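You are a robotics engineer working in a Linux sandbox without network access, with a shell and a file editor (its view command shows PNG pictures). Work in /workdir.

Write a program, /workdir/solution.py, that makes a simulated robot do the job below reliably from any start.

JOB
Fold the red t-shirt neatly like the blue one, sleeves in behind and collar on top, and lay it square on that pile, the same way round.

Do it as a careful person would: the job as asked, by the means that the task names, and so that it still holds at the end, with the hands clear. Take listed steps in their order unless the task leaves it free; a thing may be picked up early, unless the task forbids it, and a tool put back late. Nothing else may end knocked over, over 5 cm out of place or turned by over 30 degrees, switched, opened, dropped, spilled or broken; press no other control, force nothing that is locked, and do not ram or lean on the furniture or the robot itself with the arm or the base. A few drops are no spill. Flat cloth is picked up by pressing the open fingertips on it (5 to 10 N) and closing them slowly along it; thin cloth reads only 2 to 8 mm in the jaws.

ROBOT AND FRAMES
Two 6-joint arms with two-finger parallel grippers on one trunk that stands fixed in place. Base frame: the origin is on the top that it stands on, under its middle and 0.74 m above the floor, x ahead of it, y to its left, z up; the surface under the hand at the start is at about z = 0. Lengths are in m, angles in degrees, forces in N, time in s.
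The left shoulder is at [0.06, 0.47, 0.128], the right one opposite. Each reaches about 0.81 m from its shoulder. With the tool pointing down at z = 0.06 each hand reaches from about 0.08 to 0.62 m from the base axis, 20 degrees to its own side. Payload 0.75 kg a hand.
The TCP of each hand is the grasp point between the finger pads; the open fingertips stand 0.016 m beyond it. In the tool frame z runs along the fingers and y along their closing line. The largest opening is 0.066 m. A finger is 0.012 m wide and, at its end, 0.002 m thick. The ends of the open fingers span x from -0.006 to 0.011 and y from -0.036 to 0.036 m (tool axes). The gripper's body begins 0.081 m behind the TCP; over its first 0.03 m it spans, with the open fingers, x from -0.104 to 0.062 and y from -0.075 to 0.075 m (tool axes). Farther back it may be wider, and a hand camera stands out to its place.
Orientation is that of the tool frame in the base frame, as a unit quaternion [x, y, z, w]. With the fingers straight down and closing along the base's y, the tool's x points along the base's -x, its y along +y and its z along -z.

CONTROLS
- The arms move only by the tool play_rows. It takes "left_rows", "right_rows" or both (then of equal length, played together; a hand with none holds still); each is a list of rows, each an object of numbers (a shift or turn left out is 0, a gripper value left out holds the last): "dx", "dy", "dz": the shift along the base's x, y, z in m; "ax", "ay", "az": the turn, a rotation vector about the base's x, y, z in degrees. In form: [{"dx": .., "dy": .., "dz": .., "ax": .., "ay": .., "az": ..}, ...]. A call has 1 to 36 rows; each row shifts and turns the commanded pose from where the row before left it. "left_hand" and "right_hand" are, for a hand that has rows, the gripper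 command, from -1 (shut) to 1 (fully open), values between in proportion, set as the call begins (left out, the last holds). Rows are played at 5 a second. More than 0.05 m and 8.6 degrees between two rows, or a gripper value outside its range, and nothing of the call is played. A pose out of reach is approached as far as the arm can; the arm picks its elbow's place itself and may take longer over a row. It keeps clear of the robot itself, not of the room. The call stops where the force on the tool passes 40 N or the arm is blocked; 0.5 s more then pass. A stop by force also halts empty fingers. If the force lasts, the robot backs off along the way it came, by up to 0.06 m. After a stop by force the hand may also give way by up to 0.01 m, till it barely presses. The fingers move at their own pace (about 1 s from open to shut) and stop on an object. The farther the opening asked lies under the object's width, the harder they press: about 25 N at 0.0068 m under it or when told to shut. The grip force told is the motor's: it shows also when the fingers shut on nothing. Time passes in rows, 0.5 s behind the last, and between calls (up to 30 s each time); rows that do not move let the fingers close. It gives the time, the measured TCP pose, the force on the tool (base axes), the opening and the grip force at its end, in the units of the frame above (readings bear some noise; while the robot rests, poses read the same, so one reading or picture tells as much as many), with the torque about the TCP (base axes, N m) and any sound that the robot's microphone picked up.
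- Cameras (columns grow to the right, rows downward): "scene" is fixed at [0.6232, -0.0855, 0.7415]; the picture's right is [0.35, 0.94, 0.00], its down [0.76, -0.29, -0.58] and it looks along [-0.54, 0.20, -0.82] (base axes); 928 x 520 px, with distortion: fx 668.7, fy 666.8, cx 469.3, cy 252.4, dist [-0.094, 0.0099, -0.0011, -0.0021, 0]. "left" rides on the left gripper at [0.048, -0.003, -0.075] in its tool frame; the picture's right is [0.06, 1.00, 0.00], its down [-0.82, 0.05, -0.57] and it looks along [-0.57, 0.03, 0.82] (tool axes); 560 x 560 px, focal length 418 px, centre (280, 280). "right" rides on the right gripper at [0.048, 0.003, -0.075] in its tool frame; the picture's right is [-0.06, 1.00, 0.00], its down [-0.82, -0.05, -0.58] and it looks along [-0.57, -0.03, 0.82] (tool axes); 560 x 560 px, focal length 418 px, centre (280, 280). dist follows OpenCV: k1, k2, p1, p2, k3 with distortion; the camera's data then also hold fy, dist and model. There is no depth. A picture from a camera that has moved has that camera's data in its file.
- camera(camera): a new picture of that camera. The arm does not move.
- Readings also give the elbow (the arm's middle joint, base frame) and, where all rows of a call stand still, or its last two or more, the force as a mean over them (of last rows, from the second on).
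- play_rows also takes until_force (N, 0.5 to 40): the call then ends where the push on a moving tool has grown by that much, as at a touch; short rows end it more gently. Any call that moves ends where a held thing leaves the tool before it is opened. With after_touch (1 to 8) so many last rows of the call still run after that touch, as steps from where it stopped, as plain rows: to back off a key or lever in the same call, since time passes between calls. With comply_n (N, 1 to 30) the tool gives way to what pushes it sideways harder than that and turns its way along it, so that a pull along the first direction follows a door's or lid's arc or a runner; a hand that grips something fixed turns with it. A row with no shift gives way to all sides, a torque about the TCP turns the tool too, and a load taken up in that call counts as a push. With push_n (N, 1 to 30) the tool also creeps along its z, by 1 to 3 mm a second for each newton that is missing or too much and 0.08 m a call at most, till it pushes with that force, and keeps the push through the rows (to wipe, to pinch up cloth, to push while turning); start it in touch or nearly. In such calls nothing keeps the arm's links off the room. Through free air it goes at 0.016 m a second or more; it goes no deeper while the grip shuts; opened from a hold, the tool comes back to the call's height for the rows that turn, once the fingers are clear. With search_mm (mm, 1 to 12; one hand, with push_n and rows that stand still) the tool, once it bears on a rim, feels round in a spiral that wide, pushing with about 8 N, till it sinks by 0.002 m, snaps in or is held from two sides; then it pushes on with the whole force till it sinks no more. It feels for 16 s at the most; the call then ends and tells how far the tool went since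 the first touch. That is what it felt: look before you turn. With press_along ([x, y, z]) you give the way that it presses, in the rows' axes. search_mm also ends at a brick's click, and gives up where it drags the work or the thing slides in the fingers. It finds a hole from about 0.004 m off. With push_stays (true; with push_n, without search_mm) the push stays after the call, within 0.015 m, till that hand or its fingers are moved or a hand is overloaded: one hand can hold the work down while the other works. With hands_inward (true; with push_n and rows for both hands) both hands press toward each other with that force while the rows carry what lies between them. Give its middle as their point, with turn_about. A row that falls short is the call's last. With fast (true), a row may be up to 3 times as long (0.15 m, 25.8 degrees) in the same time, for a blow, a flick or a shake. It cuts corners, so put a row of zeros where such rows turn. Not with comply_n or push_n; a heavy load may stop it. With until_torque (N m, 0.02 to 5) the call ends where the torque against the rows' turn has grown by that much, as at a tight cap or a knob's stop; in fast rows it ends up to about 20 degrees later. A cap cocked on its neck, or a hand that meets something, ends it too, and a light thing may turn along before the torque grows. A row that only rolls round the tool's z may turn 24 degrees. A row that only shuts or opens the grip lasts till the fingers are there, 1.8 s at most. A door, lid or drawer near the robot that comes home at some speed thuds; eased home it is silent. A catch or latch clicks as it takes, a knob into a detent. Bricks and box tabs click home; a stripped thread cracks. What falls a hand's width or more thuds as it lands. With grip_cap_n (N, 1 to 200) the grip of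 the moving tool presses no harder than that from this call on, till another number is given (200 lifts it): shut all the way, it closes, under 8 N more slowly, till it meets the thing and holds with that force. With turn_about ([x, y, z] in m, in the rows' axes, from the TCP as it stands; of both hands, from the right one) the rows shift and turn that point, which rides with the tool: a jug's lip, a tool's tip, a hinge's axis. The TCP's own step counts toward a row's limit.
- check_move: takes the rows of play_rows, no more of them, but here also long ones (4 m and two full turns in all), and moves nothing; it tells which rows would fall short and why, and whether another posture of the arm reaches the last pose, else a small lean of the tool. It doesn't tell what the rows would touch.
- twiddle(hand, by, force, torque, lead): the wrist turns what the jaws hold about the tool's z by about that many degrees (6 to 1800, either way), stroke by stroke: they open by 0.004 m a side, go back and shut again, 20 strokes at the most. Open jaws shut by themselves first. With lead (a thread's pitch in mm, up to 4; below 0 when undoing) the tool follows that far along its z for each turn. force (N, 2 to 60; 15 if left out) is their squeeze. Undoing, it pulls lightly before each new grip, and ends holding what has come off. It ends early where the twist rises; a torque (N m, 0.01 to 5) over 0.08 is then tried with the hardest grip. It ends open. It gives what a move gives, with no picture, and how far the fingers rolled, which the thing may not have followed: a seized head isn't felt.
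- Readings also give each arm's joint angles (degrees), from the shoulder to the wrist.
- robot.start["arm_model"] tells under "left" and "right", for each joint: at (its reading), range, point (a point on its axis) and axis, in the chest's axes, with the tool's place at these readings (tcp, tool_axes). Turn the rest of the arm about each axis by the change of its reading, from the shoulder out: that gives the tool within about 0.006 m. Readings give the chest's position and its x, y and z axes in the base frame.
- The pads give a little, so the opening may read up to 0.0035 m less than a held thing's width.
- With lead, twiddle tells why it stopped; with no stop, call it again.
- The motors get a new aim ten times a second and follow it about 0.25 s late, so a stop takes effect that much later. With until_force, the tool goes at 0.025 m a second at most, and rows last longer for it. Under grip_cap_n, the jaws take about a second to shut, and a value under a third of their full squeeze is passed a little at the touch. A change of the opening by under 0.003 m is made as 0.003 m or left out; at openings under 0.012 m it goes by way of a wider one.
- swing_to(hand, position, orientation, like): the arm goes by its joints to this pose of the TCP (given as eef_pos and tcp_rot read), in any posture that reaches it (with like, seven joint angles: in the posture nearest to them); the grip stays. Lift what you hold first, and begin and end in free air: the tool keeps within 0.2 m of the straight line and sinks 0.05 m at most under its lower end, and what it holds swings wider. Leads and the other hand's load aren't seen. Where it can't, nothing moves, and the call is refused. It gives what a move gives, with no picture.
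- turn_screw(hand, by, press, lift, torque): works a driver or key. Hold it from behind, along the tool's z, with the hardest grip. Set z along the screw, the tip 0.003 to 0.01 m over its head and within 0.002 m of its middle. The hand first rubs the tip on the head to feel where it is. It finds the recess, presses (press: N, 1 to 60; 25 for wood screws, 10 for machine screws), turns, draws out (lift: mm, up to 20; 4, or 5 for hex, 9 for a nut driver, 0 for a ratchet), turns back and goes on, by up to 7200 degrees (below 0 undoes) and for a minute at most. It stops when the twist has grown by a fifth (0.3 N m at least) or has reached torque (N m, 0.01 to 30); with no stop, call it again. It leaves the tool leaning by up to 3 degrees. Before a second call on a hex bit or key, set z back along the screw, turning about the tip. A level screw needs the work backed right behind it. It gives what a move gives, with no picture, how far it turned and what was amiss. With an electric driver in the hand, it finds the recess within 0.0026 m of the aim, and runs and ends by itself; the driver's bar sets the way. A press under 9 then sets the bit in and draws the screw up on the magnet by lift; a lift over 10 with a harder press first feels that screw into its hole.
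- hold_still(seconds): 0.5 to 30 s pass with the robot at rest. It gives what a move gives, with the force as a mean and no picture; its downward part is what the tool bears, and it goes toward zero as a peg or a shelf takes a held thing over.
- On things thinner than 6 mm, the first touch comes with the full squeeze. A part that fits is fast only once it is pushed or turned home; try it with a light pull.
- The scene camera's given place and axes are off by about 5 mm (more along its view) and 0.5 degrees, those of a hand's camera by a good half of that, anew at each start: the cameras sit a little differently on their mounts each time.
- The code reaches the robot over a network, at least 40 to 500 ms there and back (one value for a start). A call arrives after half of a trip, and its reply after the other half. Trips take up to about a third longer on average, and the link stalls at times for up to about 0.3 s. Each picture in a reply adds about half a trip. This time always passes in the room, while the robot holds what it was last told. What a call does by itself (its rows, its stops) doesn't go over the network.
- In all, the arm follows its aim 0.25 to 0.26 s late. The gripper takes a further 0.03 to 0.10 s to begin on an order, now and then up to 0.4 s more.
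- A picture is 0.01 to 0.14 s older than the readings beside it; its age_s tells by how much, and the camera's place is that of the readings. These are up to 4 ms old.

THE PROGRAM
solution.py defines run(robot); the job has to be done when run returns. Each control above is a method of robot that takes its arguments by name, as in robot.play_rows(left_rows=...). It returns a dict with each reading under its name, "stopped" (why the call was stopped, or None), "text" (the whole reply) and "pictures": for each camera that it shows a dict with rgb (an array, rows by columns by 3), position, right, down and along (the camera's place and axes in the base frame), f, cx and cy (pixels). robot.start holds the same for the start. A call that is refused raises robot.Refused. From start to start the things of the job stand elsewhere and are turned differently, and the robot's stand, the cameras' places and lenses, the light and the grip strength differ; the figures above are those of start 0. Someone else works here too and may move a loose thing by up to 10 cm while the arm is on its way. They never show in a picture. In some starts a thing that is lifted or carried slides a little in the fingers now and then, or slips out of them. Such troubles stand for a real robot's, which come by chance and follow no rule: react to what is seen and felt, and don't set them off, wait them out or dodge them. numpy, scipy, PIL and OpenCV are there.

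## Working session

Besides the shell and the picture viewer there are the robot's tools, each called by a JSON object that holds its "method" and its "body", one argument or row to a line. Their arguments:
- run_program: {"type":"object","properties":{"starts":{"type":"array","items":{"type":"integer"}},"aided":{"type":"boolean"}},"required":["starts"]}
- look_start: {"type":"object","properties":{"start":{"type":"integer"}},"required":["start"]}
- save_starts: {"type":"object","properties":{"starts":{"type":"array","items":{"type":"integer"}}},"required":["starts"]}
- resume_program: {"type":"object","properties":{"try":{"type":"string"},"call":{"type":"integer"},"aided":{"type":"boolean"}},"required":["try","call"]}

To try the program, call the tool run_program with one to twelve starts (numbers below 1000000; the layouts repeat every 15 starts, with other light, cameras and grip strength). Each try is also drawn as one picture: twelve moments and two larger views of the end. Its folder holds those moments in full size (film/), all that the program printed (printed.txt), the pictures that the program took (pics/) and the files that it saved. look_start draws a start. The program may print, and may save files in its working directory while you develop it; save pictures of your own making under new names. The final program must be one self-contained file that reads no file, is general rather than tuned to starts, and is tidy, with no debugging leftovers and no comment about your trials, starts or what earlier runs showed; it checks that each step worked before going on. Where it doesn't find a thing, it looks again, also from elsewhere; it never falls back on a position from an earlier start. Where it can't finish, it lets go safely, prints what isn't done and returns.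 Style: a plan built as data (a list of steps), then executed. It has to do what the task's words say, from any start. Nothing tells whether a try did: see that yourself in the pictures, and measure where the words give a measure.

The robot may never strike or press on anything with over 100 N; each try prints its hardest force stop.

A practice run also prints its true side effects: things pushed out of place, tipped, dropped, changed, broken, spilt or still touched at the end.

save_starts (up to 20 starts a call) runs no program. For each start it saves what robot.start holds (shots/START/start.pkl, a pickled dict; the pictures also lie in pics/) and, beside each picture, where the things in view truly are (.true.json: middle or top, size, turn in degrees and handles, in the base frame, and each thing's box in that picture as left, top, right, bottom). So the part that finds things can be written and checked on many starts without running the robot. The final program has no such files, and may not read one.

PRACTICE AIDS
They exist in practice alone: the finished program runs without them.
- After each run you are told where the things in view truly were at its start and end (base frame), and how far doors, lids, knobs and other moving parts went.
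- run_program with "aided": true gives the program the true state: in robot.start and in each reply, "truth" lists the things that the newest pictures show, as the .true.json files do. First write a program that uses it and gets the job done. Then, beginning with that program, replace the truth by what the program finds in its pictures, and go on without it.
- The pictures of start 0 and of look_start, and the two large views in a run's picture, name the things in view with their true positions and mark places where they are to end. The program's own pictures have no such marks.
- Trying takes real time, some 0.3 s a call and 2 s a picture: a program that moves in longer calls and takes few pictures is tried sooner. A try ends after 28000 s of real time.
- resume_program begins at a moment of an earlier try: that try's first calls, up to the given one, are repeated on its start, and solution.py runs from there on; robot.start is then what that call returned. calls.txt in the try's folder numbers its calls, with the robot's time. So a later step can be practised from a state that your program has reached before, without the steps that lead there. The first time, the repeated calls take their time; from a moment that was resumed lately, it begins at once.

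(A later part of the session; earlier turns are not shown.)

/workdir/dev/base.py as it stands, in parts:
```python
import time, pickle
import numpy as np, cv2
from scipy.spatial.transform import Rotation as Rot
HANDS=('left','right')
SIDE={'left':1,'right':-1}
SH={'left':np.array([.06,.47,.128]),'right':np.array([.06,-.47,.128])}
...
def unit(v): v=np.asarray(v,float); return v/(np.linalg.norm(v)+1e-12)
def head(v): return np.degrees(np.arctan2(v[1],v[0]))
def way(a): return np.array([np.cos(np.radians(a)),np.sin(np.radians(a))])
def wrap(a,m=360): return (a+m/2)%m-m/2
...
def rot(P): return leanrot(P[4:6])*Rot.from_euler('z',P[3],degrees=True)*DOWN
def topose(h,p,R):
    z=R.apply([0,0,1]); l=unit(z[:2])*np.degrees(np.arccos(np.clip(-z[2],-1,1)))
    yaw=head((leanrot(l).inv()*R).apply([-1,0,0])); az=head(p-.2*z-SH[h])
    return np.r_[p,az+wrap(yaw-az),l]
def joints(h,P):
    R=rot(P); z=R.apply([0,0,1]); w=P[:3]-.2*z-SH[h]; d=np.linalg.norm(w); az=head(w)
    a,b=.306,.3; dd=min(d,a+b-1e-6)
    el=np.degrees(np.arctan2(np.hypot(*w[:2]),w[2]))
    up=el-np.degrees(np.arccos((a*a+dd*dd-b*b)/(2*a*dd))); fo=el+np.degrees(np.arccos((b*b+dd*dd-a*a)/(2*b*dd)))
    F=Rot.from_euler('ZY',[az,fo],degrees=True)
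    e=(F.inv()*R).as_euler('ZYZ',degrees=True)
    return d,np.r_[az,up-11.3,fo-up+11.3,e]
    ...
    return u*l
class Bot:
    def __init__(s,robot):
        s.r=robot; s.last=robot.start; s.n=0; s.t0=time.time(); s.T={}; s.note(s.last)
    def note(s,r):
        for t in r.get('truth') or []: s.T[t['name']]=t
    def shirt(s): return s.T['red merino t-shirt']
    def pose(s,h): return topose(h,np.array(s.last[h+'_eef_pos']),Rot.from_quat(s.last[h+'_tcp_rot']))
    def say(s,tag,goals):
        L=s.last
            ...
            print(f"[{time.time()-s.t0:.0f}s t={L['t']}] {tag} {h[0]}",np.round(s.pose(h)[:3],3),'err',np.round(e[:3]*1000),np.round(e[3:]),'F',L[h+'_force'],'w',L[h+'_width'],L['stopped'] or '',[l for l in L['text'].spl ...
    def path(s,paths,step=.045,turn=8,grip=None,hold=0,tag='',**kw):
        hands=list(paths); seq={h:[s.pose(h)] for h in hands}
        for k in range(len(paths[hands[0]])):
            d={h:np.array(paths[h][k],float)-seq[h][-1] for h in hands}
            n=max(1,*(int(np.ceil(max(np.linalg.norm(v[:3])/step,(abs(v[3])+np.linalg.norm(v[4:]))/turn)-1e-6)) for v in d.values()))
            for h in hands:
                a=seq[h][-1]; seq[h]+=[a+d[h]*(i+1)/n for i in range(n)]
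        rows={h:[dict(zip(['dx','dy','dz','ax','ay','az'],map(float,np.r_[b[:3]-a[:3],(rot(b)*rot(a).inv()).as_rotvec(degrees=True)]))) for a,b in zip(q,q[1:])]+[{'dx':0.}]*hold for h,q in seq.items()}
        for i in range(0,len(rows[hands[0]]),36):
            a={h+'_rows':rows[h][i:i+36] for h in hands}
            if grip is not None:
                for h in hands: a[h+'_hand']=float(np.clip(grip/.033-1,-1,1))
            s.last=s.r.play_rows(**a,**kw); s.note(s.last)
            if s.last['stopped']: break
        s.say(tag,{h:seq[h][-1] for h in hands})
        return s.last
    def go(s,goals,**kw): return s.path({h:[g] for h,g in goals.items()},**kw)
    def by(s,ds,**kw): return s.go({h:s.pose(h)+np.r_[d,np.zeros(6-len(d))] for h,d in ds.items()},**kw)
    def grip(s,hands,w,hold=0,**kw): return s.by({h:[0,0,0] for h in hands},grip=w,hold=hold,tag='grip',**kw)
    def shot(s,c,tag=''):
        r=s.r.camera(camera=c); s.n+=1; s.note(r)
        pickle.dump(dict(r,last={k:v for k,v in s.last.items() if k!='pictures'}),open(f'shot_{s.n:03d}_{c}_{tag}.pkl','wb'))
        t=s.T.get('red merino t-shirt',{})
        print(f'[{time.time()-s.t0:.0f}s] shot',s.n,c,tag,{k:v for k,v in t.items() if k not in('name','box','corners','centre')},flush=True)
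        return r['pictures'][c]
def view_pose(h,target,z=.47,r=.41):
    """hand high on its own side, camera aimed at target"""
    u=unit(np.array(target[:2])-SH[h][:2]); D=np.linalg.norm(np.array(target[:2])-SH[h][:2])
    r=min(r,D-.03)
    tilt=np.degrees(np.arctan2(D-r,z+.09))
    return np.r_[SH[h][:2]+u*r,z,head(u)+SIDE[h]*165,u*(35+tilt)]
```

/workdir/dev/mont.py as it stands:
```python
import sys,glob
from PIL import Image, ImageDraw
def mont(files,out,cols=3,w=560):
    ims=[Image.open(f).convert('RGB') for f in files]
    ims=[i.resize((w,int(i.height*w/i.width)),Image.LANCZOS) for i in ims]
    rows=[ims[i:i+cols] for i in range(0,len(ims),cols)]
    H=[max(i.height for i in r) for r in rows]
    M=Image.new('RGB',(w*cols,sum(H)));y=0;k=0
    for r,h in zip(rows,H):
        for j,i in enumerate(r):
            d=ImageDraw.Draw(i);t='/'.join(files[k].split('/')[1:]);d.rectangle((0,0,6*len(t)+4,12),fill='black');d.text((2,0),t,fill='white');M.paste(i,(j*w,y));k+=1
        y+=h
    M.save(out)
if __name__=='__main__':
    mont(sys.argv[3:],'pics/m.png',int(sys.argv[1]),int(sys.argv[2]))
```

View /workdir/pics/m.png

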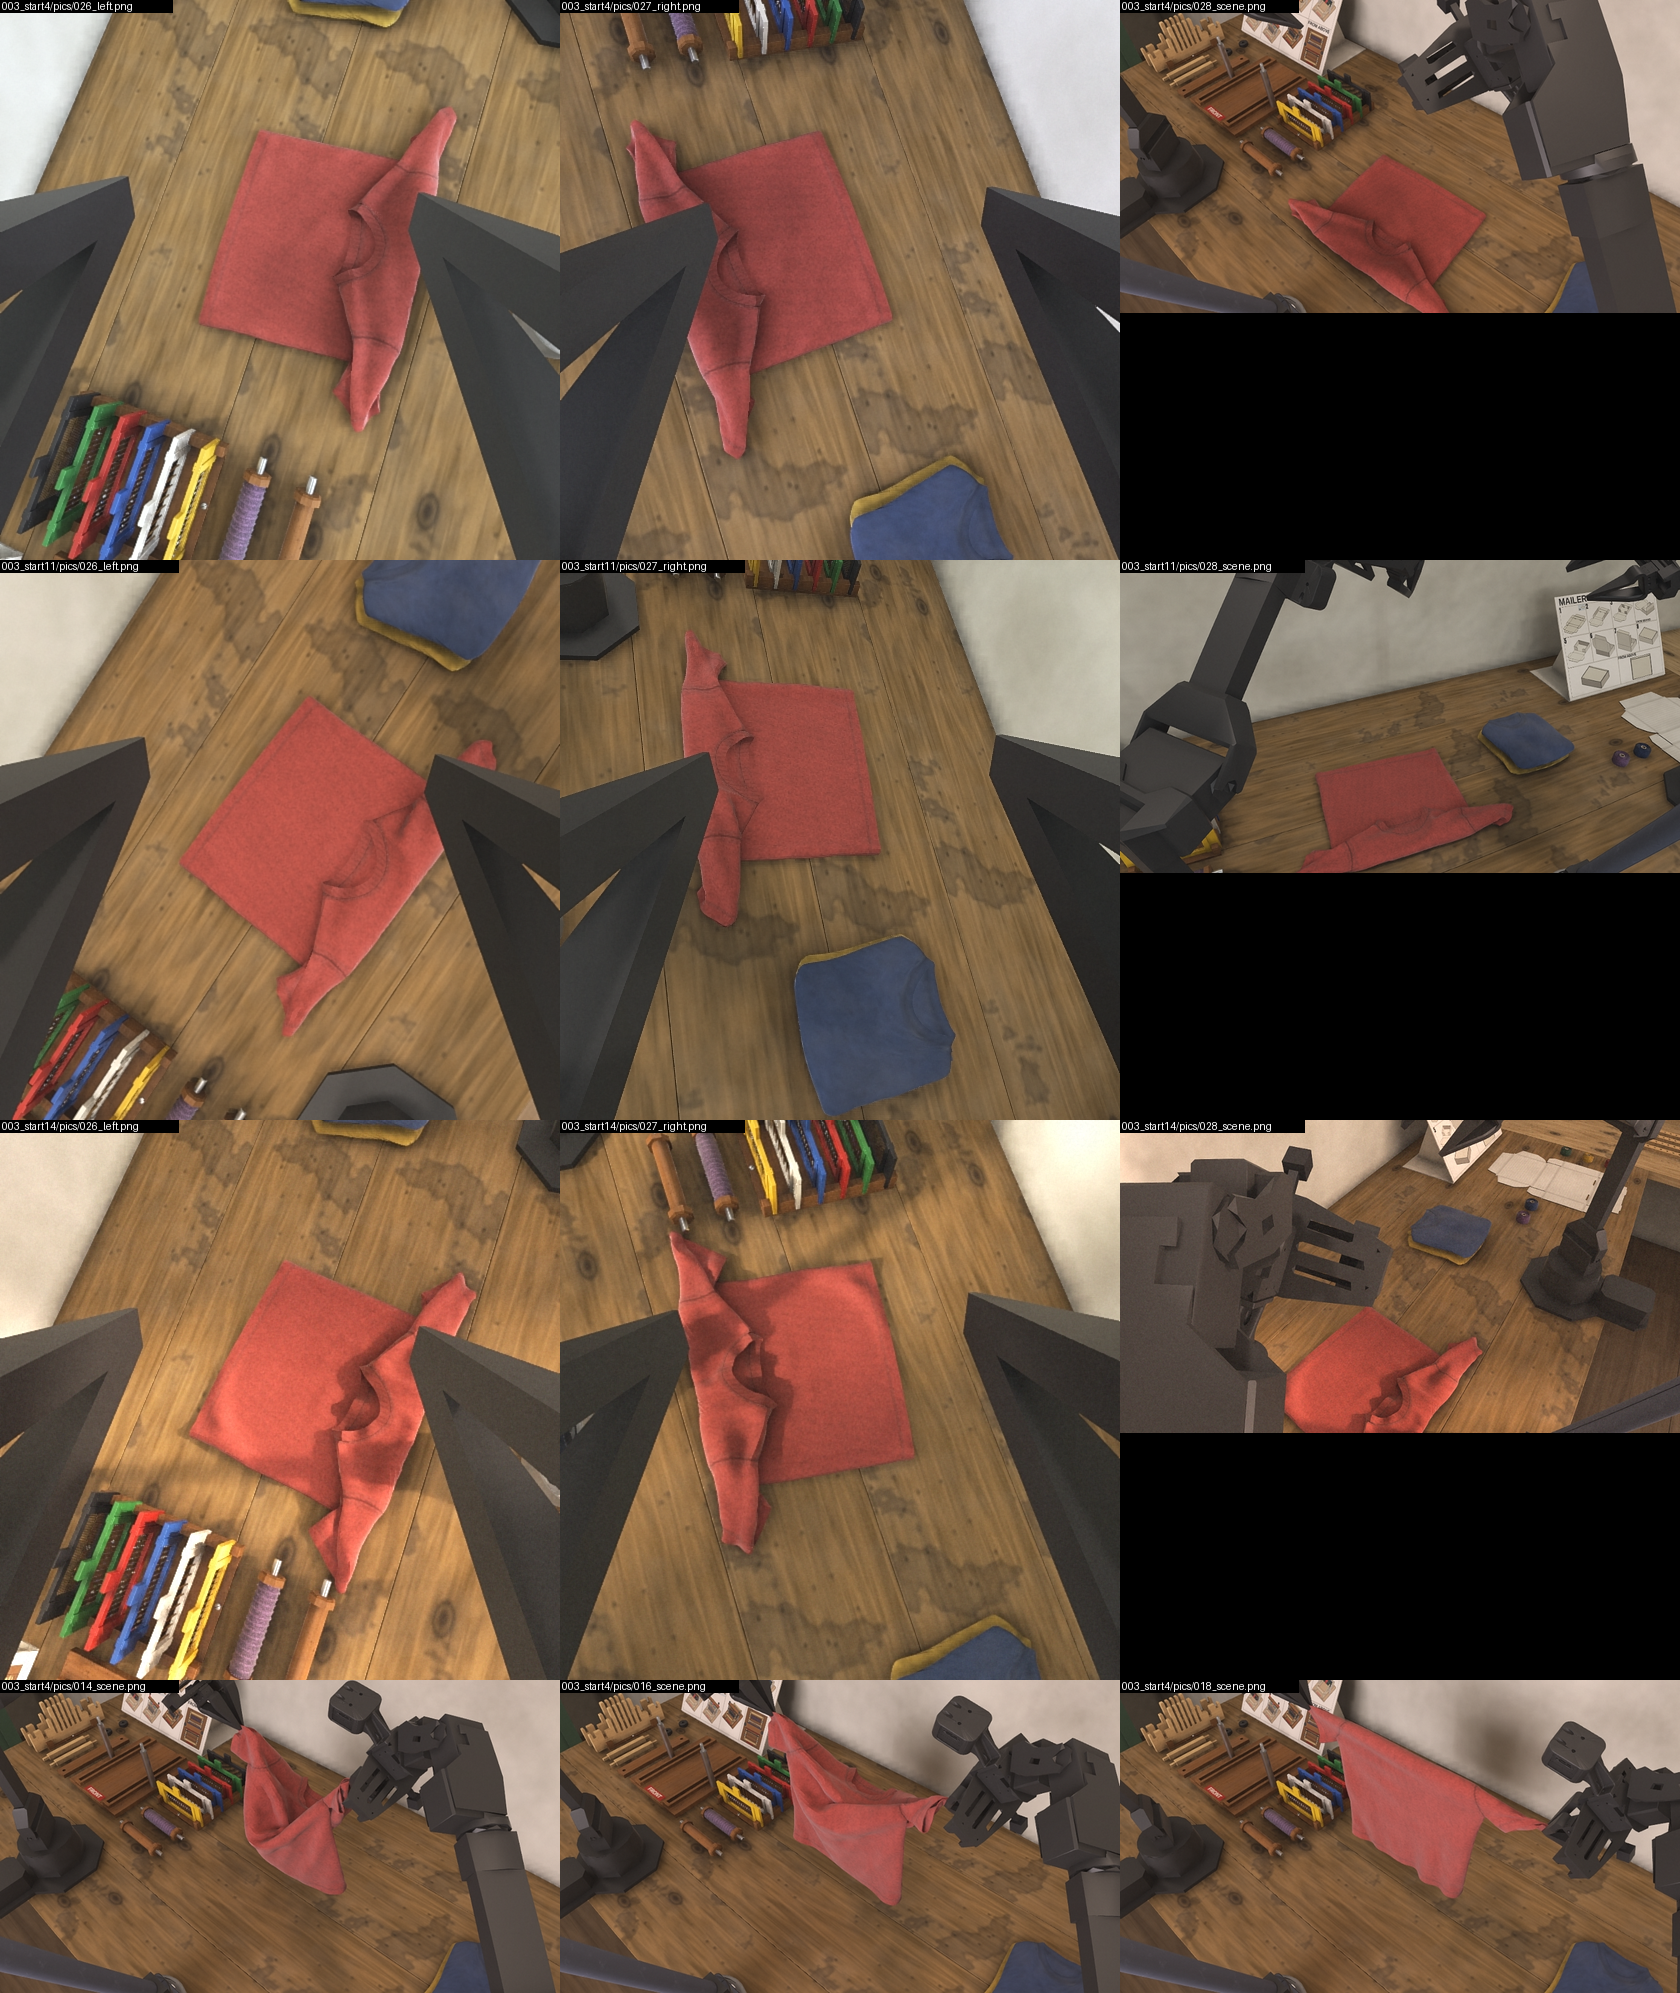

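```bash
cd /workdir
python3 - <<'EOF'
s=open('dev/base.py').read()
s=s.replace("import time, pickle\n","import time, pickle\ndef print(*a,flush=0):\n    with open('log.txt','a') as f: f.write(' '.join(map(str,a))+'\\n')\n")
s=s.replace("class Bot:",'''def fault(h,P):
    d,q=joints(h,P); w=P[:3]-.2*rot(P).apply([0,0,1])-SH[h]
    if d>.588 or q[4]>118: return 1
    if np.hypot(*w[:2])<.23 and w[2]<.25 or np.hypot(*w[:2])<.1: return -1
    return 0
def reachable(h,P):
    P=np.array(P,float); u=unit((P[:3]-SH[h])[:2])
    for _ in range(90):
        f=fault(h,P)
        if not f: break
        P[4:]+=f*u
    return P
def grasp_pose(h,xy,closing,lean=0,z=.016,slack=1.,yaw=None):
    """closing line level; lean is signed along the way out from the shoulder"""
    az=head(np.array(xy)-SH[h][:2]); best=None
    y0=az+wrap(closing+90-az,180)
    for dy in range(-60,61,5):
        for l in range(-45,56,3):
            c=abs(dy)/slack+abs(l-lean)
            if best is not None and c>=best[0]: continue
            P=np.r_[xy,z,y0+dy,way(y0+dy)*l]
            if not fault(h,P) and not fault(h,P+[0,0,.05,0,0,0]): best=(c,P)
    P=best[1]
    if yaw is not None: P[3]=yaw+wrap(P[3]-yaw,180)
    return P
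def up(P,z): return P+[0,0,z,0,0,0]
class Bot:''')
s=s.replace("d={h:np.array(paths[h][k],float)-seq[h][-1] for h in hands}","d={h:(np.array(paths[h][k],float) if raw else reachable(h,paths[h][k]))-seq[h][-1] for h in hands}")
s=s.replace("hold=0,tag='',**kw):","hold=0,tag='',raw=False,**kw):").replace("for h,d in ds.items()},**kw)","for h,d in ds.items()},raw=True,**kw)")
s=s[:s.index('def view_pose')]+'''    def pinch(s,G,w=.04,high=.1,push=6):
        s.path({h:[np.r_[s.pose(h)[:2],max(high,s.pose(h)[2]),s.pose(h)[3:]],up(P,high),up(P,.04)] for h,P in G.items()},grip=w,tag='hover')
        s.go({h:up(P,.006) for h,P in G.items()},step=.02,tag='down')
        s.by({h:[0,0,0] for h in G},hold=2,push_n=push,press_along=[0,0,-1],tag='press')
        s.grip(list(G),0)
    def look(s,c,tag,hands=HANDS):
        s.path({h:[np.r_[s.pose(h)[:2],max(.15,s.pose(h)[2]),s.pose(h)[3:]],view_pose(h,c)] for h in hands},grip=.066,tag='view',fast=True,step=.07,turn=16)
        for h in hands: s.shot(h,tag)
def view_pose(h,target,z=.48,r=.40):
    target=np.r_[target[:2],0]; v=(target-SH[h])[:2]; D=np.linalg.norm(v)
    p=np.r_[SH[h][:2]+v/D*min(r,D-.05),z]; p[1]=SIDE[h]*max(SIDE[h]*p[1],.07)
    a=unit(target-p-[0,0,.09]); d=np.array([0,SIDE[h],0.]); d=unit(d-a*(d@a))
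    R=Rot.align_vectors([a,d],[[-.57,0,.82],[-.82,0,-.57]])[0]
    return topose(h,p,R)
'''
open('dev/base.py','w').write(s)
EOF
cat > dev/steps.py <<'EOF'
def pair(x,yw,z,w,lean=30):
    return {h:np.r_[x,yw+SIDE[h]*w/2,z,-SIDE[h]*90,0,-SIDE[h]*lean] for h in HANDS}
def both(W): return {h:[p[h] for p in W] for h in W[0]}
def spread(b,yw):
    oc=np.array(b.shirt()['own_corners'])
    u=unit((oc[3]-oc[2])[:2]); pts={'left':oc[3][:2]-u*.005,'right':oc[2][:2]+u*.0}
    b.pinch({h:grasp_pose(h,pts[h],head(u)+90,24) for h in HANDS},w=.045,high=.15)
    yw2=yw
    b.path({h:[up(b.pose(h),.1)]+v for h,v in both([pair(.4,yw,.33,.3),pair(.42,yw,.32,.46)]).items()},tag='lift')
    b.path(both([pair(.47,yw,.25,.46),pair(.33,yw,.10,.46),pair(.2,yw,.03,.45)]),step=.04,tag='lay')
    b.grip(HANDS,.04)
    b.by({h:[0,0,.12] for h in HANDS},tag='off')
def frame(b):
    oc=np.array(b.shirt()['own_corners'])[:,:2]; v=unit(oc[0]-oc[1]); u=np.array([-v[1],v[0]])
    return (oc[0]+oc[1])/2,u,v,oc
def relay(b,yw,var):
    o,u,v,oc=frame(b); W=np.linalg.norm(oc[0]-oc[1])-.03
    b.pinch({h:grasp_pose(h,o+SIDE[h]*v*W/2+u*.012,head(u),20) for h in HANDS},w=.04)
    W+=.0
    b.path({h:[up(b.pose(h),.05)]+v for h,v in both([pair(.33,yw,.25,W),pair(.22,yw,.42,W)]).items()},tag='lift')
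    b.shot('scene','hang')
    if var%2: b.path(both([pair(.13,yw,.39,W),pair(.15,yw,.34,W),pair(.33,yw,.13,W),pair(.46,yw,.04,W),pair(.53,yw,.025,W,20)]),step=.04,tag='lay')
    else: b.path(both([pair(.3,yw,.42,W),pair(.14,yw,.40,W),pair(.14,yw,.36,W),pair(.3,yw,.13,W),pair(.46,yw,.04,W),pair(.53,yw,.025,W,20)]),step=.1,turn=20,fast=True,tag='lay')
    b.grip(HANDS,.03)
    b.by({h:[0,SIDE[h]*.03,.06] for h in HANDS},tag='off')
def flip(b,h,p,o,u,v,half,style):
    n=SIDE[h]*v; d=(p-o)@n-half; c=p-n*d
    if style==0: G=grasp_pose(h,p,head(u),35,yaw=head(-n)); l1=-20
    else: G=grasp_pose(h,p+n*.008,head(v),0,slack=.5); l1=None
    b.pinch({h:G},w=.036)
    W=[]
    for a in np.linspace(0,np.pi,7)[1:]:
        P=G.copy(); P[:2]=c+n*d*np.cos(a); P[2]=.018+.012*a/np.pi+d*.75*np.sin(a)
        if l1 is not None: P[4:]=G[4:]+(-n*l1-G[4:])*a/np.pi
        W.append(P)
    b.path({h:W},step=.035,tag='flip')
    b.grip([h],.025)
    b.path({h:[b.pose(h)+np.r_[-n*.02,.005,0,0,0],b.pose(h)+np.r_[-n*.02,.08,0,0,0]]},tag='off')
def cross(b,o,u,v,L,style):
    F=.19; top=L-.035; fold=L-F-.008; d=top-fold
    if style==0: G={h:grasp_pose(h,o+u*(top+.005)+SIDE[h]*v*.068,head(u),30,yaw=head(-SIDE[h]*v)) for h in HANDS}
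    else: G={h:grasp_pose(h,o+u*(top)+SIDE[h]*v*.066,head(u)+SIDE[h]*45,30,yaw=head(-SIDE[h]*v)) for h in HANDS}
    b.pinch(G,w=.05)
    W={h:[] for h in G}
    for a in np.linspace(0,np.pi,9)[1:]:
        for h in G:
            P=G[h].copy(); P[:2]+=u*d*(np.cos(a)-1); P[2]=.02+.015*a/np.pi+d*.8*np.sin(a); W[h].append(P)
    b.path(W,step=.035,tag='cross')
    b.grip(HANDS,.03)
    b.path({h:[b.pose(h)+np.r_[-u*.02,.005,0,0,0],b.pose(h)+np.r_[-u*.02+SIDE[h]*v*.03,.08,0,0,0]] for h in G},tag='off')
def carry(b,style):
    h='right'; c=np.array(b.shirt()['corners'])[:,:2]; m=c.mean(0); e=c[np.argsort(c[:,1])[:2]]; p=e.mean(0); t=unit(e[0]-e[1]); n=np.array([-t[1],t[0]]); n*=np.sign(n[1])
    pile=np.array(b.T['folded blue t-shirt']['centre']); half=(m-p)@n
    if style==0:
        G=grasp_pose(h,p+n*.012,head(n),0,z=.02,slack=.3); b.pinch({h:G},w=.066); inset=.02; dz=0
    else:
        lean=50; w=.05; s_,c_=np.sin(np.radians(lean)),np.cos(np.radians(lean))
        def at(tip,w,z=0): return np.r_[tip+n*((w/2+.002)*c_-.016*s_),z+(w/2+.002)*s_+.016*c_,head(n)-90,n*lean]
        b.path({h:[up(at(p-n*.025,w),.12),up(at(p-n*.025,w),.02)]},grip=w,tag='hover')
        b.go({h:up(at(p-n*.025,w),.004)})
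        b.by({h:[0,0,0]},hold=2,push_n=3,press_along=[0,0,-1],tag='press'); z0=b.pose(h)[2]-at(p,w)[2]
        b.go({h:at(p+n*.03,w,z0)},step=.015,tag='slide'); b.shot('scene','slide'); b.shot('right','slide')
        b.go({h:at(p+n*.03,.012,z0)},step=.004,grip=0,tag='shut'); b.shot('scene','shut'); inset=.02
    P=b.pose(h); E=P.copy(); rotz=90-head(n); E[3]+=rotz; E[4:]=Rot.from_euler('z',rotz,degrees=True).apply(np.r_[P[4:],0])[:2]*(style>0); E[:2]=pile[:2]-[0,half-inset]; E[2]=P[2]+.045
    A=up(P,.06); A[:2]-=n*.03
    b.path({h:[A,E+[0,.2,.03,0,0,0],E+[0,.1,.03,0,0,0]]},step=.03,tag='carry'); b.shot('scene','carry'); b.shot('left','carry')
    b.path({h:[E+[0,.03,.015,0,0,0],E]},step=.03,tag='carry')
    b.grip([h],.025 if style else .04)
    b.path({h:[b.pose(h)+[0,-.04,.005,0,0,0],b.pose(h)+[0,-.04,.1,0,0,0]]},tag='off')
    b.look(pile,'end',['right']); b.shot('scene','end')
EOF
cat dev/base.py dev/steps.py > solution.py; cat >> solution.py <<'EOF'
def run(robot):
    b=Bot(robot)
    x0=round(b.shirt()['centre'][0]*1000)
    var={375:0,413:1,402:2,321:3,369:4,296:5,381:6,427:7}[x0]
    b.look(b.shirt()['centre'],'heap')
    yp=b.T['folded blue t-shirt']['centre'][1]; yw=np.clip(0,yp+.36,yp+.43)
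    c=[.35,yw]
    spread(b,yw); b.look(c,'spread')
    relay(b,yw,var); b.look(c,'relay')
    o,u,v,oc=frame(b); L=(np.array(b.shirt()['neck'][:2])-o)@u; print('L',L)
    for h,i in (('left',3),('right',2)):
        flip(b,h,oc[i]-SIDE[h]*v*.018-u*.005,o,u,v,.088,var//2%2); b.go({h:np.r_[.3,yw+SIDE[h]*.2,.2,-SIDE[h]*60,0,0]},fast=True,step=.08,turn=16)
    b.look(c,'sleeves')
    oc=frame(b)[3]
    for h,i in (('left',0),('right',1)):
        flip(b,h,oc[i]-SIDE[h]*v*.014+u*.022,o,u,v,.088,var//2%2); b.go({h:np.r_[.3,yw+SIDE[h]*.2,.2,-SIDE[h]*60,0,0]},fast=True,step=.08,turn=16)
    b.look(c,'sides')
    cross(b,o,u,v,L,var//4); b.look(c,'cross'); b.shot('scene','cross')
    carry(b,(var+var//4)%2)
EOF
python3 -c "
exec(open('dev/base.py').read())
import builtins
for h in HANDS:
    for t in ([.35,-.25],[.35,0],[.35,.22],[.385,-.58],[.385,-.184]): 
        P=view_pose(h,t); d,q=joints(h,P); builtins.print(h,t,np.round(P,2),round(d,3),q.round())
"
```

```text
left [0.35, -0.25] [  0.21   0.1    0.48  81.06   7.18 -65.9 ] 0.489 [ -56.  -19.   84.  -31.   56. -134.]
left [0.35, 0] [  0.27   0.13   0.48  86.48   6.06 -47.61] 0.557 [ -45.   -5.   58.  -27.   86. -140.]
left [0.35, 0.22] [  0.31   0.25   0.48  88.69   3.22 -38.1 ] 0.571 [ -21.   -4.   50.  -36.  110. -130.]
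left [0.385, -0.58] [  0.18   0.09   0.48  72.46   3.69 -82.94] 0.433 [ -59.  -26.  100.  -53.   36. -109.]
left [0.385, -0.184] [  0.24   0.11   0.48  81.37   8.4  -61.9 ] 0.505 [ -50.  -16.   79.  -32.   63. -132.]
right [0.35, -0.25] [  0.31  -0.28   0.48 -88.63   3.4   37.86] 0.567 [ 16.  -6.  53.  38. 112. 126.]
right [0.35, 0] [  0.27  -0.13   0.48 -86.48   6.06  47.61] 0.557 [ 45.  -5.  58.  27.  86. 140.]
right [0.35, 0.22] [  0.21  -0.1    0.48 -81.72   7.33  63.89] 0.497 [ 55. -18.  81.  30.  59. 135.]
right [0.385, -0.58] [  0.34  -0.56   0.48 -88.58   4.21  33.23] 0.617 [-38.  21.  12.  65. 148. 108.]
right [0.385, -0.184] [  0.35  -0.22   0.48 -88.7    3.19  38.14] 0.594 [ 25.   8.  34.  35. 112. 135.]
```

```bash
cd /workdir && sed -i 's/min(r,D-.05)/min(r,D-.12)/' dev/base.py solution.py
```

```text
(no output)
```

{"method": "run_program", "body": {
  "starts": [0,4,10,12,13,14,6,8],
  "aided": true
}}

```text
start 0: the program ran to its end; ended at 195 s after 88 calls; force stops 0; side effects: none; picture: runs/004_start0/film.png
truly, at the start (base frame, m): red merino t-shirt middle [0.375, 0.013, 0.023], its own corners (two of the hem, then the upper outer ends) [[0.284, 0.019, 0.002], [0.335, -0.057, 0.015], [0.403, -0.087, 0.011], [0.37, 0.12, 0.001]], the middle of its top edge [0.468, -0.05, 0.015], 24% lying open; folded blue t-shirt middle [0.385, -0.384, 0.03], turned -89.0 degrees; yellow heddle shaft middle [0.352, 0.408, 0.047], turned -90.0 degrees; folded yellow t-shirt middle [0.391, -0.378, 0.01], turned -91.0 degrees; white raddle middle [0.387, 0.408, 0.047], turned -90.0 degrees; purple warp beam middle [0.289, 0.408, 0.016], turned -90.0 degrees; blue heddle shaft middle [0.422, 0.408, 0.047], turned -90.0 degrees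; bare cloth beam middle [0.225, 0.408, 0.016], turned -90.0 degrees; red heddle shaft middle [0.457, 0.408, 0.047], turned -90.0 degrees; green heddle shaft middle [0.492, 0.408, 0.047], turned -90.0 degrees; black reed middle [0.527, 0.408, 0.047], turned -90.0 degrees
truly, at the end (base frame, m): red merino t-shirt middle [0.411, -0.341, 0.038], its own corners (two of the hem, then the upper outer ends) [[0.4, -0.187, 0.008], [0.485, -0.344, 0.029], [0.335, -0.401, 0.042], [0.449, -0.201, 0.007]], the middle of its top edge [0.343, -0.299, 0.036], 41% lying open

start 4: the program ran to its end; ended at 182 s after 92 calls; force stops 0; side effects: none; picture: runs/004_start4/film.png
truly, at the start (base frame, m): red merino t-shirt middle [0.413, -0.039, 0.023], its own corners (two of the hem, then the upper outer ends) [[0.322, -0.027, 0.002], [0.368, -0.106, 0.015], [0.435, -0.141, 0.011], [0.414, 0.069, 0.001]], the middle of its top edge [0.502, -0.107, 0.015], 24% lying open; yellow heddle shaft middle [0.352, 0.358, 0.047], turned -90.0 degrees; white raddle middle [0.387, 0.358, 0.047], turned -90.0 degrees; blue heddle shaft middle [0.422, 0.358, 0.047], turned -90.0 degrees; purple warp beam middle [0.289, 0.358, 0.016], turned -90.0 degrees; red heddle shaft middle [0.457, 0.358, 0.047], turned -90.0 degrees; green heddle shaft middle [0.492, 0.358, 0.047], turned -90.0 degrees; bare cloth beam middle [0.225, 0.358, 0.016], turned -90.0 degrees; folded blue t-shirt middle [0.385, -0.434, 0.03], turned -89.0 degrees; black reed middle [0.527, 0.358, 0.047], turned -90.0 degrees; folded yellow t-shirt middle [0.391, -0.428, 0.01], turned -91.0 degrees
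truly, at the end (base frame, m): red merino t-shirt middle [0.386, -0.396, 0.044], its own corners (two of the hem, then the upper outer ends) [[0.393, -0.228, 0.002], [0.421, -0.386, 0.042], [0.325, -0.455, 0.067], [0.439, -0.313, 0.013]], the middle of its top edge [0.43, -0.421, 0.058], 32% lying open

start 10: the program ran to its end; ended at 188 s after 88 calls; force stops 0; side effects: none; picture: runs/004_start10/film.png
truly, at the start (base frame, m): red merino t-shirt middle [0.402, -0.019, 0.023], its own corners (two of the hem, then the upper outer ends) [[0.316, -0.05, 0.002], [0.393, -0.099, 0.015], [0.468, -0.1, 0.011], [0.354, 0.077, 0.001]], the middle of its top edge [0.512, -0.039, 0.015], 24% lying open; folded blue t-shirt middle [0.385, -0.434, 0.03], turned -89.0 degrees; folded yellow t-shirt middle [0.391, -0.429, 0.01], turned -91.0 degrees; yellow heddle shaft middle [0.353, 0.358, 0.047], turned -90.0 degrees; white raddle middle [0.388, 0.358, 0.047], turned -90.0 degrees; blue heddle shaft middle [0.423, 0.358, 0.047], turned -90.0 degrees; red heddle shaft middle [0.458, 0.358, 0.047], turned -90.0 degrees; purple warp beam middle [0.289, 0.358, 0.016], turned -90.0 degrees; green heddle shaft middle [0.493, 0.358, 0.047], turned -90.0 degrees; bare cloth beam middle [0.225, 0.358, 0.016], turned -90.0 degrees; black reed middle [0.528, 0.358, 0.047], turned -90.0 degrees
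truly, at the end (base frame, m): red merino t-shirt middle [0.411, -0.396, 0.036], its own corners (two of the hem, then the upper outer ends) [[0.362, -0.235, 0.009], [0.314, -0.369, 0.05], [0.341, -0.566, 0.001], [0.41, -0.306, 0.042]], the middle of its top edge [0.515, -0.473, 0.005], 42% lying open

start 12: the program ran to its end; ended at 187 s after 92 calls; force stops 1, the hardest at 40 N; side effects: none; picture: runs/004_start12/film.png
truly, at the start (base frame, m): red merino t-shirt middle [0.321, 0.032, 0.023], its own corners (two of the hem, then the upper outer ends) [[0.232, 0.015, 0.002], [0.3, -0.046, 0.015], [0.374, -0.058, 0.011], [0.29, 0.135, 0.001]], the middle of its top edge [0.427, -0.006, 0.015], 24% lying open; folded blue t-shirt middle [0.385, -0.384, 0.03], turned -89.0 degrees; folded yellow t-shirt middle [0.391, -0.379, 0.01], turned -91.0 degrees; blue heddle shaft middle [0.423, 0.408, 0.047], turned -90.0 degrees; black reed middle [0.528, 0.408, 0.047], turned -90.0 degrees
truly, at the end (base frame, m): red merino t-shirt middle [0.487, -0.002, 0.014], its own corners (two of the hem, then the upper outer ends) [[0.49, 0.086, 0.02], [0.509, -0.048, 0.023], [0.589, -0.145, 0.011], [0.466, 0.057, 0.024]], the middle of its top edge [0.586, 0.058, 0.013], 37% lying open
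truly, parts that move: mailer left lid wing turns from 90 (shut) to 0 (open) degrees: 0 at the start, 0 to 0 on the way, 0 at the end; mailer left back ear turns from 90 (shut) to 0 (open) degrees: 0 at the start, 0 to 0 on the way, 0 at the end; mailer left side turns from 90 (shut) to 0 (open) degrees: 0 at the start, 0 to 0 on the way, 0 at the end; mailer lid flap turns from 90 (shut) to 0 (open) degrees: 0 at the start, 0 to 0 on the way, 0 at the end; mailer lid turns from 90 (shut) to 0 (open) degrees: -0 at the start, -0 to -0 on the way, -0 at the end; mailer back wall turns from 90 (shut) to 0 (open) degrees: -0 at the start, -0 to -0 on the way, -0 at the end; mailer left front ear turns from 90 (shut) to 0 (open) degrees: -0 at the start, -0 to -0 on the way, -0 at the end

start 13: the program ran to its end; ended at 192 s after 92 calls; force stops 0; side effects: none; picture: runs/004_start13/film.png
truly, at the start (base frame, m): red merino t-shirt middle [0.369, -0.148, 0.023], its own corners (two of the hem, then the upper outer ends) [[0.28, -0.131, 0.002], [0.321, -0.213, 0.015], [0.385, -0.251, 0.011], [0.378, -0.041, 0.001]], the middle of its top edge [0.454, -0.222, 0.015], 24% lying open; yellow heddle shaft middle [0.352, 0.308, 0.047], turned -90.0 degrees; white raddle middle [0.387, 0.308, 0.047], turned -90.0 degrees; blue heddle shaft middle [0.422, 0.308, 0.047], turned -90.0 degrees; purple warp beam middle [0.289, 0.308, 0.016], turned -90.0 degrees; green heddle shaft middle [0.492, 0.308, 0.047], turned -90.0 degrees; folded blue t-shirt middle [0.385, -0.484, 0.03], turned -89.0 degrees; folded yellow t-shirt middle [0.391, -0.478, 0.01], turned -91.0 degrees; black reed middle [0.527, 0.308, 0.047], turned -90.0 degrees
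truly, at the end (base frame, m): red merino t-shirt middle [0.364, -0.461, 0.049], its own corners (two of the hem, then the upper outer ends) [[0.318, -0.365, 0.01], [0.383, -0.57, 0.044], [0.378, -0.523, 0.041], [0.321, -0.437, 0.043]], the middle of its top edge [0.413, -0.403, 0.077], 27% lying open
truly, parts that move: mailer left lid wing turns from 90 (shut) to 0 (open) degrees: 0 at the start, 0 to 0 on the way, 0 at the end; mailer left back ear turns from 90 (shut) to 0 (open) degrees: 0 at the start, 0 to 0 on the way, 0 at the end; mailer left side turns from 90 (shut) to 0 (open) degrees: 0 at the start, 0 to 0 on the way, 0 at the end; mailer lid flap turns from 90 (shut) to 0 (open) degrees: 0 at the start, 0 to 0 on the way, 0 at the end; mailer lid turns from 90 (shut) to 0 (open) degrees: -0 at the start, -0 to -0 on the way, -0 at the end; mailer back wall turns from 90 (shut) to 0 (open) degrees: -0 at the start, -0 to -0 on the way, -0 at the end

start 14: the program ran to its end; ended at 183 s after 88 calls; force stops 0; side effects: none; picture: runs/004_start14/film.png
truly, at the start (base frame, m): red merino t-shirt middle [0.296, -0.079, 0.023], its own corners (two of the hem, then the upper outer ends) [[0.207, -0.061, 0.002], [0.247, -0.143, 0.015], [0.312, -0.182, 0.011], [0.305, 0.028, 0.001]], the middle of its top edge [0.381, -0.153, 0.015], 24% lying open; folded blue t-shirt middle [0.385, -0.484, 0.03], turned -89.0 degrees; yellow heddle shaft middle [0.352, 0.308, 0.047], turned -90.0 degrees; white raddle middle [0.387, 0.308, 0.047], turned -90.0 degrees; folded yellow t-shirt middle [0.391, -0.478, 0.01], turned -91.0 degrees; blue heddle shaft middle [0.422, 0.308, 0.047], turned -90.0 degrees; red heddle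 shaft middle [0.457, 0.308, 0.047], turned -90.0 degrees; purple warp beam middle [0.289, 0.308, 0.016], turned -90.0 degrees; green heddle shaft middle [0.492, 0.308, 0.047], turned -90.0 degrees; black reed middle [0.527, 0.308, 0.047], turned -90.0 degrees; purple spool middle [0.24, -0.665, 0.011], turned -90.0 degrees
truly, at the end (base frame, m): red merino t-shirt middle [0.404, -0.504, 0.044], its own corners (two of the hem, then the upper outer ends) [[0.479, -0.39, 0.016], [0.402, -0.583, 0.039], [0.369, -0.651, 0.001], [0.36, -0.36, 0.019]], the middle of its top edge [0.468, -0.485, 0.076], 35% lying open
truly, parts that move: mailer left lid wing turns from 90 (shut) to 0 (open) degrees: 0 at the start, 0 to 0 on the way, 0 at the end; mailer left back ear turns from 90 (shut) to 0 (open) degrees: 0 at the start, 0 to 0 on the way, 0 at the end; mailer left side turns from 90 (shut) to 0 (open) degrees: 0 at the start, 0 to 0 on the way, 0 at the end; mailer lid flap turns from 90 (shut) to 0 (open) degrees: 0 at the start, 0 to 0 on the way, 0 at the end; mailer lid turns from 90 (shut) to 0 (open) degrees: -0 at the start, -0 to -0 on the way, -0 at the end; mailer back wall turns from 90 (shut) to 0 (open) degrees: -0 at the start, -0 to -0 on the way, -0 at the end; mailer left front ear turns from 90 (shut) to 0 (open) degrees: -0 at the start, -0 to -0 on the way, -0 at the end

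start 6: the program ran to its end; ended at 179 s after 92 calls; force stops 0; side effects: none; picture: runs/004_start6/film.png
truly, at the start (base frame, m): red merino t-shirt middle [0.381, 0.16, 0.023], its own corners (two of the hem, then the upper outer ends) [[0.296, 0.126, 0.002], [0.375, 0.079, 0.015], [0.45, 0.082, 0.011], [0.33, 0.254, 0.001]], the middle of its top edge [0.492, 0.144, 0.015], 24% lying open; white raddle middle [0.388, 0.508, 0.047], turned -90.0 degrees; blue heddle shaft middle [0.423, 0.508, 0.047], turned -90.0 degrees; yellow heddle shaft middle [0.353, 0.508, 0.047], turned -90.0 degrees; red heddle shaft middle [0.458, 0.508, 0.047], turned -90.0 degrees; green heddle shaft middle [0.493, 0.508, 0.047], turned -90.0 degrees; black reed middle [0.528, 0.508, 0.047], turned -90.0 degrees; folded blue t-shirt middle [0.385, -0.284, 0.03], turned -89.0 degrees; bare cloth beam middle [0.225, 0.508, 0.016], turned -90.0 degrees; folded yellow t-shirt middle [0.391, -0.279, 0.01], turned -91.0 degrees
truly, at the end (base frame, m): red merino t-shirt middle [0.393, -0.264, 0.049], its own corners (two of the hem, then the upper outer ends) [[0.332, -0.085, 0.003], [0.466, -0.204, 0.032], [0.32, -0.366, 0.06], [0.442, -0.267, 0.047]], the middle of its top edge [0.398, -0.355, 0.06], 31% lying open
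truly, parts that move: mailer left lid wing turns from 90 (shut) to 0 (open) degrees: 0 at the start, 0 to 0 on the way, 0 at the end; mailer left side turns from 90 (shut) to 0 (open) degrees: 0 at the start, 0 to 0 on the way, 0 at the end; mailer lid flap turns from 90 (shut) to 0 (open) degrees: 0 at the start, 0 to 0 on the way, 0 at the end; mailer lid turns from 90 (shut) to 0 (open) degrees: -0 at the start, -0 to -0 on the way, -0 at the end; mailer back wall turns from 90 (shut) to 0 (open) degrees: -0 at the start, -0 to -0 on the way, -0 at the end; mailer left front ear turns from 90 (shut) to 0 (open) degrees: -0 at the start, -0 to -0 on the way, -0 at the end; mailer right lid wing turns from 90 (shut) to 0 (open) degrees: 0 at the start, 0 to 0 on the way, 0 at the end

start 8: the program ran to its end; ended at 181 s after 88 calls; force stops 0; side effects: none; picture: runs/004_start8/film.png
truly, at the start (base frame, m): red merino t-shirt middle [0.427, -0.202, 0.023], its own corners (two of the hem, then the upper outer ends) [[0.337, -0.213, 0.002], [0.401, -0.278, 0.015], [0.474, -0.295, 0.011], [0.402, -0.097, 0.001]], the middle of its top edge [0.53, -0.246, 0.015], 24% lying open; white raddle middle [0.388, 0.258, 0.047], turned -90.0 degrees; blue heddle shaft middle [0.423, 0.258, 0.047], turned -90.0 degrees; yellow heddle shaft middle [0.353, 0.258, 0.047], turned -90.0 degrees; red heddle shaft middle [0.458, 0.258, 0.047], turned -90.0 degrees; folded blue t-shirt middle [0.385, -0.534, 0.03], turned -89.0 degrees; green heddle shaft middle [0.493, 0.258, 0.047], turned -90.0 degrees; folded yellow t-shirt middle [0.391, -0.529, 0.01], turned -91.0 degrees; black reed middle [0.528, 0.258, 0.047], turned -90.0 degrees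; purple warp beam middle [0.289, 0.258, 0.016], turned -90.0 degrees; bare cloth beam middle [0.225, 0.258, 0.016], turned -90.0 degrees
truly, at the end (base frame, m): red merino t-shirt middle [0.396, -0.512, 0.046], its own corners (two of the hem, then the upper outer ends) [[0.399, -0.404, 0.002], [0.379, -0.602, 0.046], [0.426, -0.592, 0.046], [0.417, -0.423, 0.006]], the middle of its top edge [0.494, -0.517, 0.003], 33% lying open
```

```bash
cd /workdir && cat > dev/vis0.py <<'EOF'
import numpy as np, cv2, pickle, glob, sys
def project(pic,P):
    d=np.asarray(P,float)-pic['position']; z=d@np.array(pic['along']); z=np.maximum(z,1e-3)
    x=d@np.array(pic['right'])/z; y=d@np.array(pic['down'])/z
    if pic.get('dist') is not None:
        k1,k2,p1,p2,k3=pic['dist'][:5]; r=np.minimum(x*x+y*y,2); g=1+r*(k1+r*(k2+r*k3))
        x,y=x*g+2*p1*x*y+p2*(r+2*x*x),y*g+p1*(r+2*y*y)+2*p2*x*y
    return np.stack([pic['cx']+pic['f']*x,pic['cy']+pic.get('fy',pic['f'])*y],-1)
FM=np.full((560,560),255,np.uint8)
cv2.fillPoly(FM,[np.array([(0,190),(145,165),(165,235),(55,560),(0,560)]),np.array([(560,195),(410,170),(390,230),(510,560),(560,560)])],0)
def ortho(pic,c,half=.3,res=.0015,z=0):
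    n=int(2*half/res); g=(n/2-np.arange(n))*res
    P=np.stack(np.broadcast_arrays(c[0]+g[:,None],c[1]+g[None,:],z),-1)
    uv=project(pic,P).astype(np.float32)
    m=FM if pic['rgb'].shape[1]==560 else np.full(pic['rgb'].shape[:2],255,np.uint8)
    return cv2.remap(np.asarray(pic['rgb'],np.uint8),uv,None,cv2.INTER_LINEAR),cv2.remap(m,uv,None,cv2.INTER_NEAREST)>0
def load(f):
    r=pickle.load(open(f,'rb')); return list(r['pictures'].values())[0],r
if __name__=='__main__':
    run=sys.argv[1]; tags=sys.argv[2].split(','); starts=sys.argv[3].split(',')
    cols=[]
    for s in starts:
        col=[]
        for tag in tags:
            fs=sorted(glob.glob(f'runs/{run}_start{s}/shot_*_[lr]*_{tag}.pkl'))
            out=None
            for f in fs:
                pic,r=load(f)
                if out is None: c=[t for t in r['truth'] if 'merino' in t['name']][0]['centre']
                im,ok=ortho(pic,c,.27,.00135)
                if out is None: out,have=im,ok
                else: out[~have&ok]=im[~have&ok]
            cv2.putText(out,f'{s} {tag}',(3,14),0,.5,(255,255,255),1); col.append(out)
        cols.append(np.hstack(col))
    cv2.imwrite('pics/m.png',np.vstack(cols)[...,::-1])
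EOF
python3 dev/vis0.py 004 relay,sleeves,sides,cross 0,4,10,12; cp pics/m.png pics/m1.png;python3 dev/vis0.py 004 relay,sleeves,sides,cross 13,14,6,8; cat shots/*/pics/000_scene.json | grep -o '"model": "[a-z]*"' | sort | uniq -c; cat shots/7/pics/000_scene.json
```

```text
     15 "model": "radial"
{"position": [0.1912, 0.7067, 0.805], "right": [-0.9727, -0.2322, 0.0], "down": [-0.1606, 0.6727, -0.7223], "along": [0.1677, -0.7026, -0.6916], "f": 589.0, "cx": 469.3, "cy": 252.4, "fy": 587.2, "dist": [-0.094, 0.0099, -0.0011, -0.0021, 0], "model": "radial", "age_s": 0.043}
```

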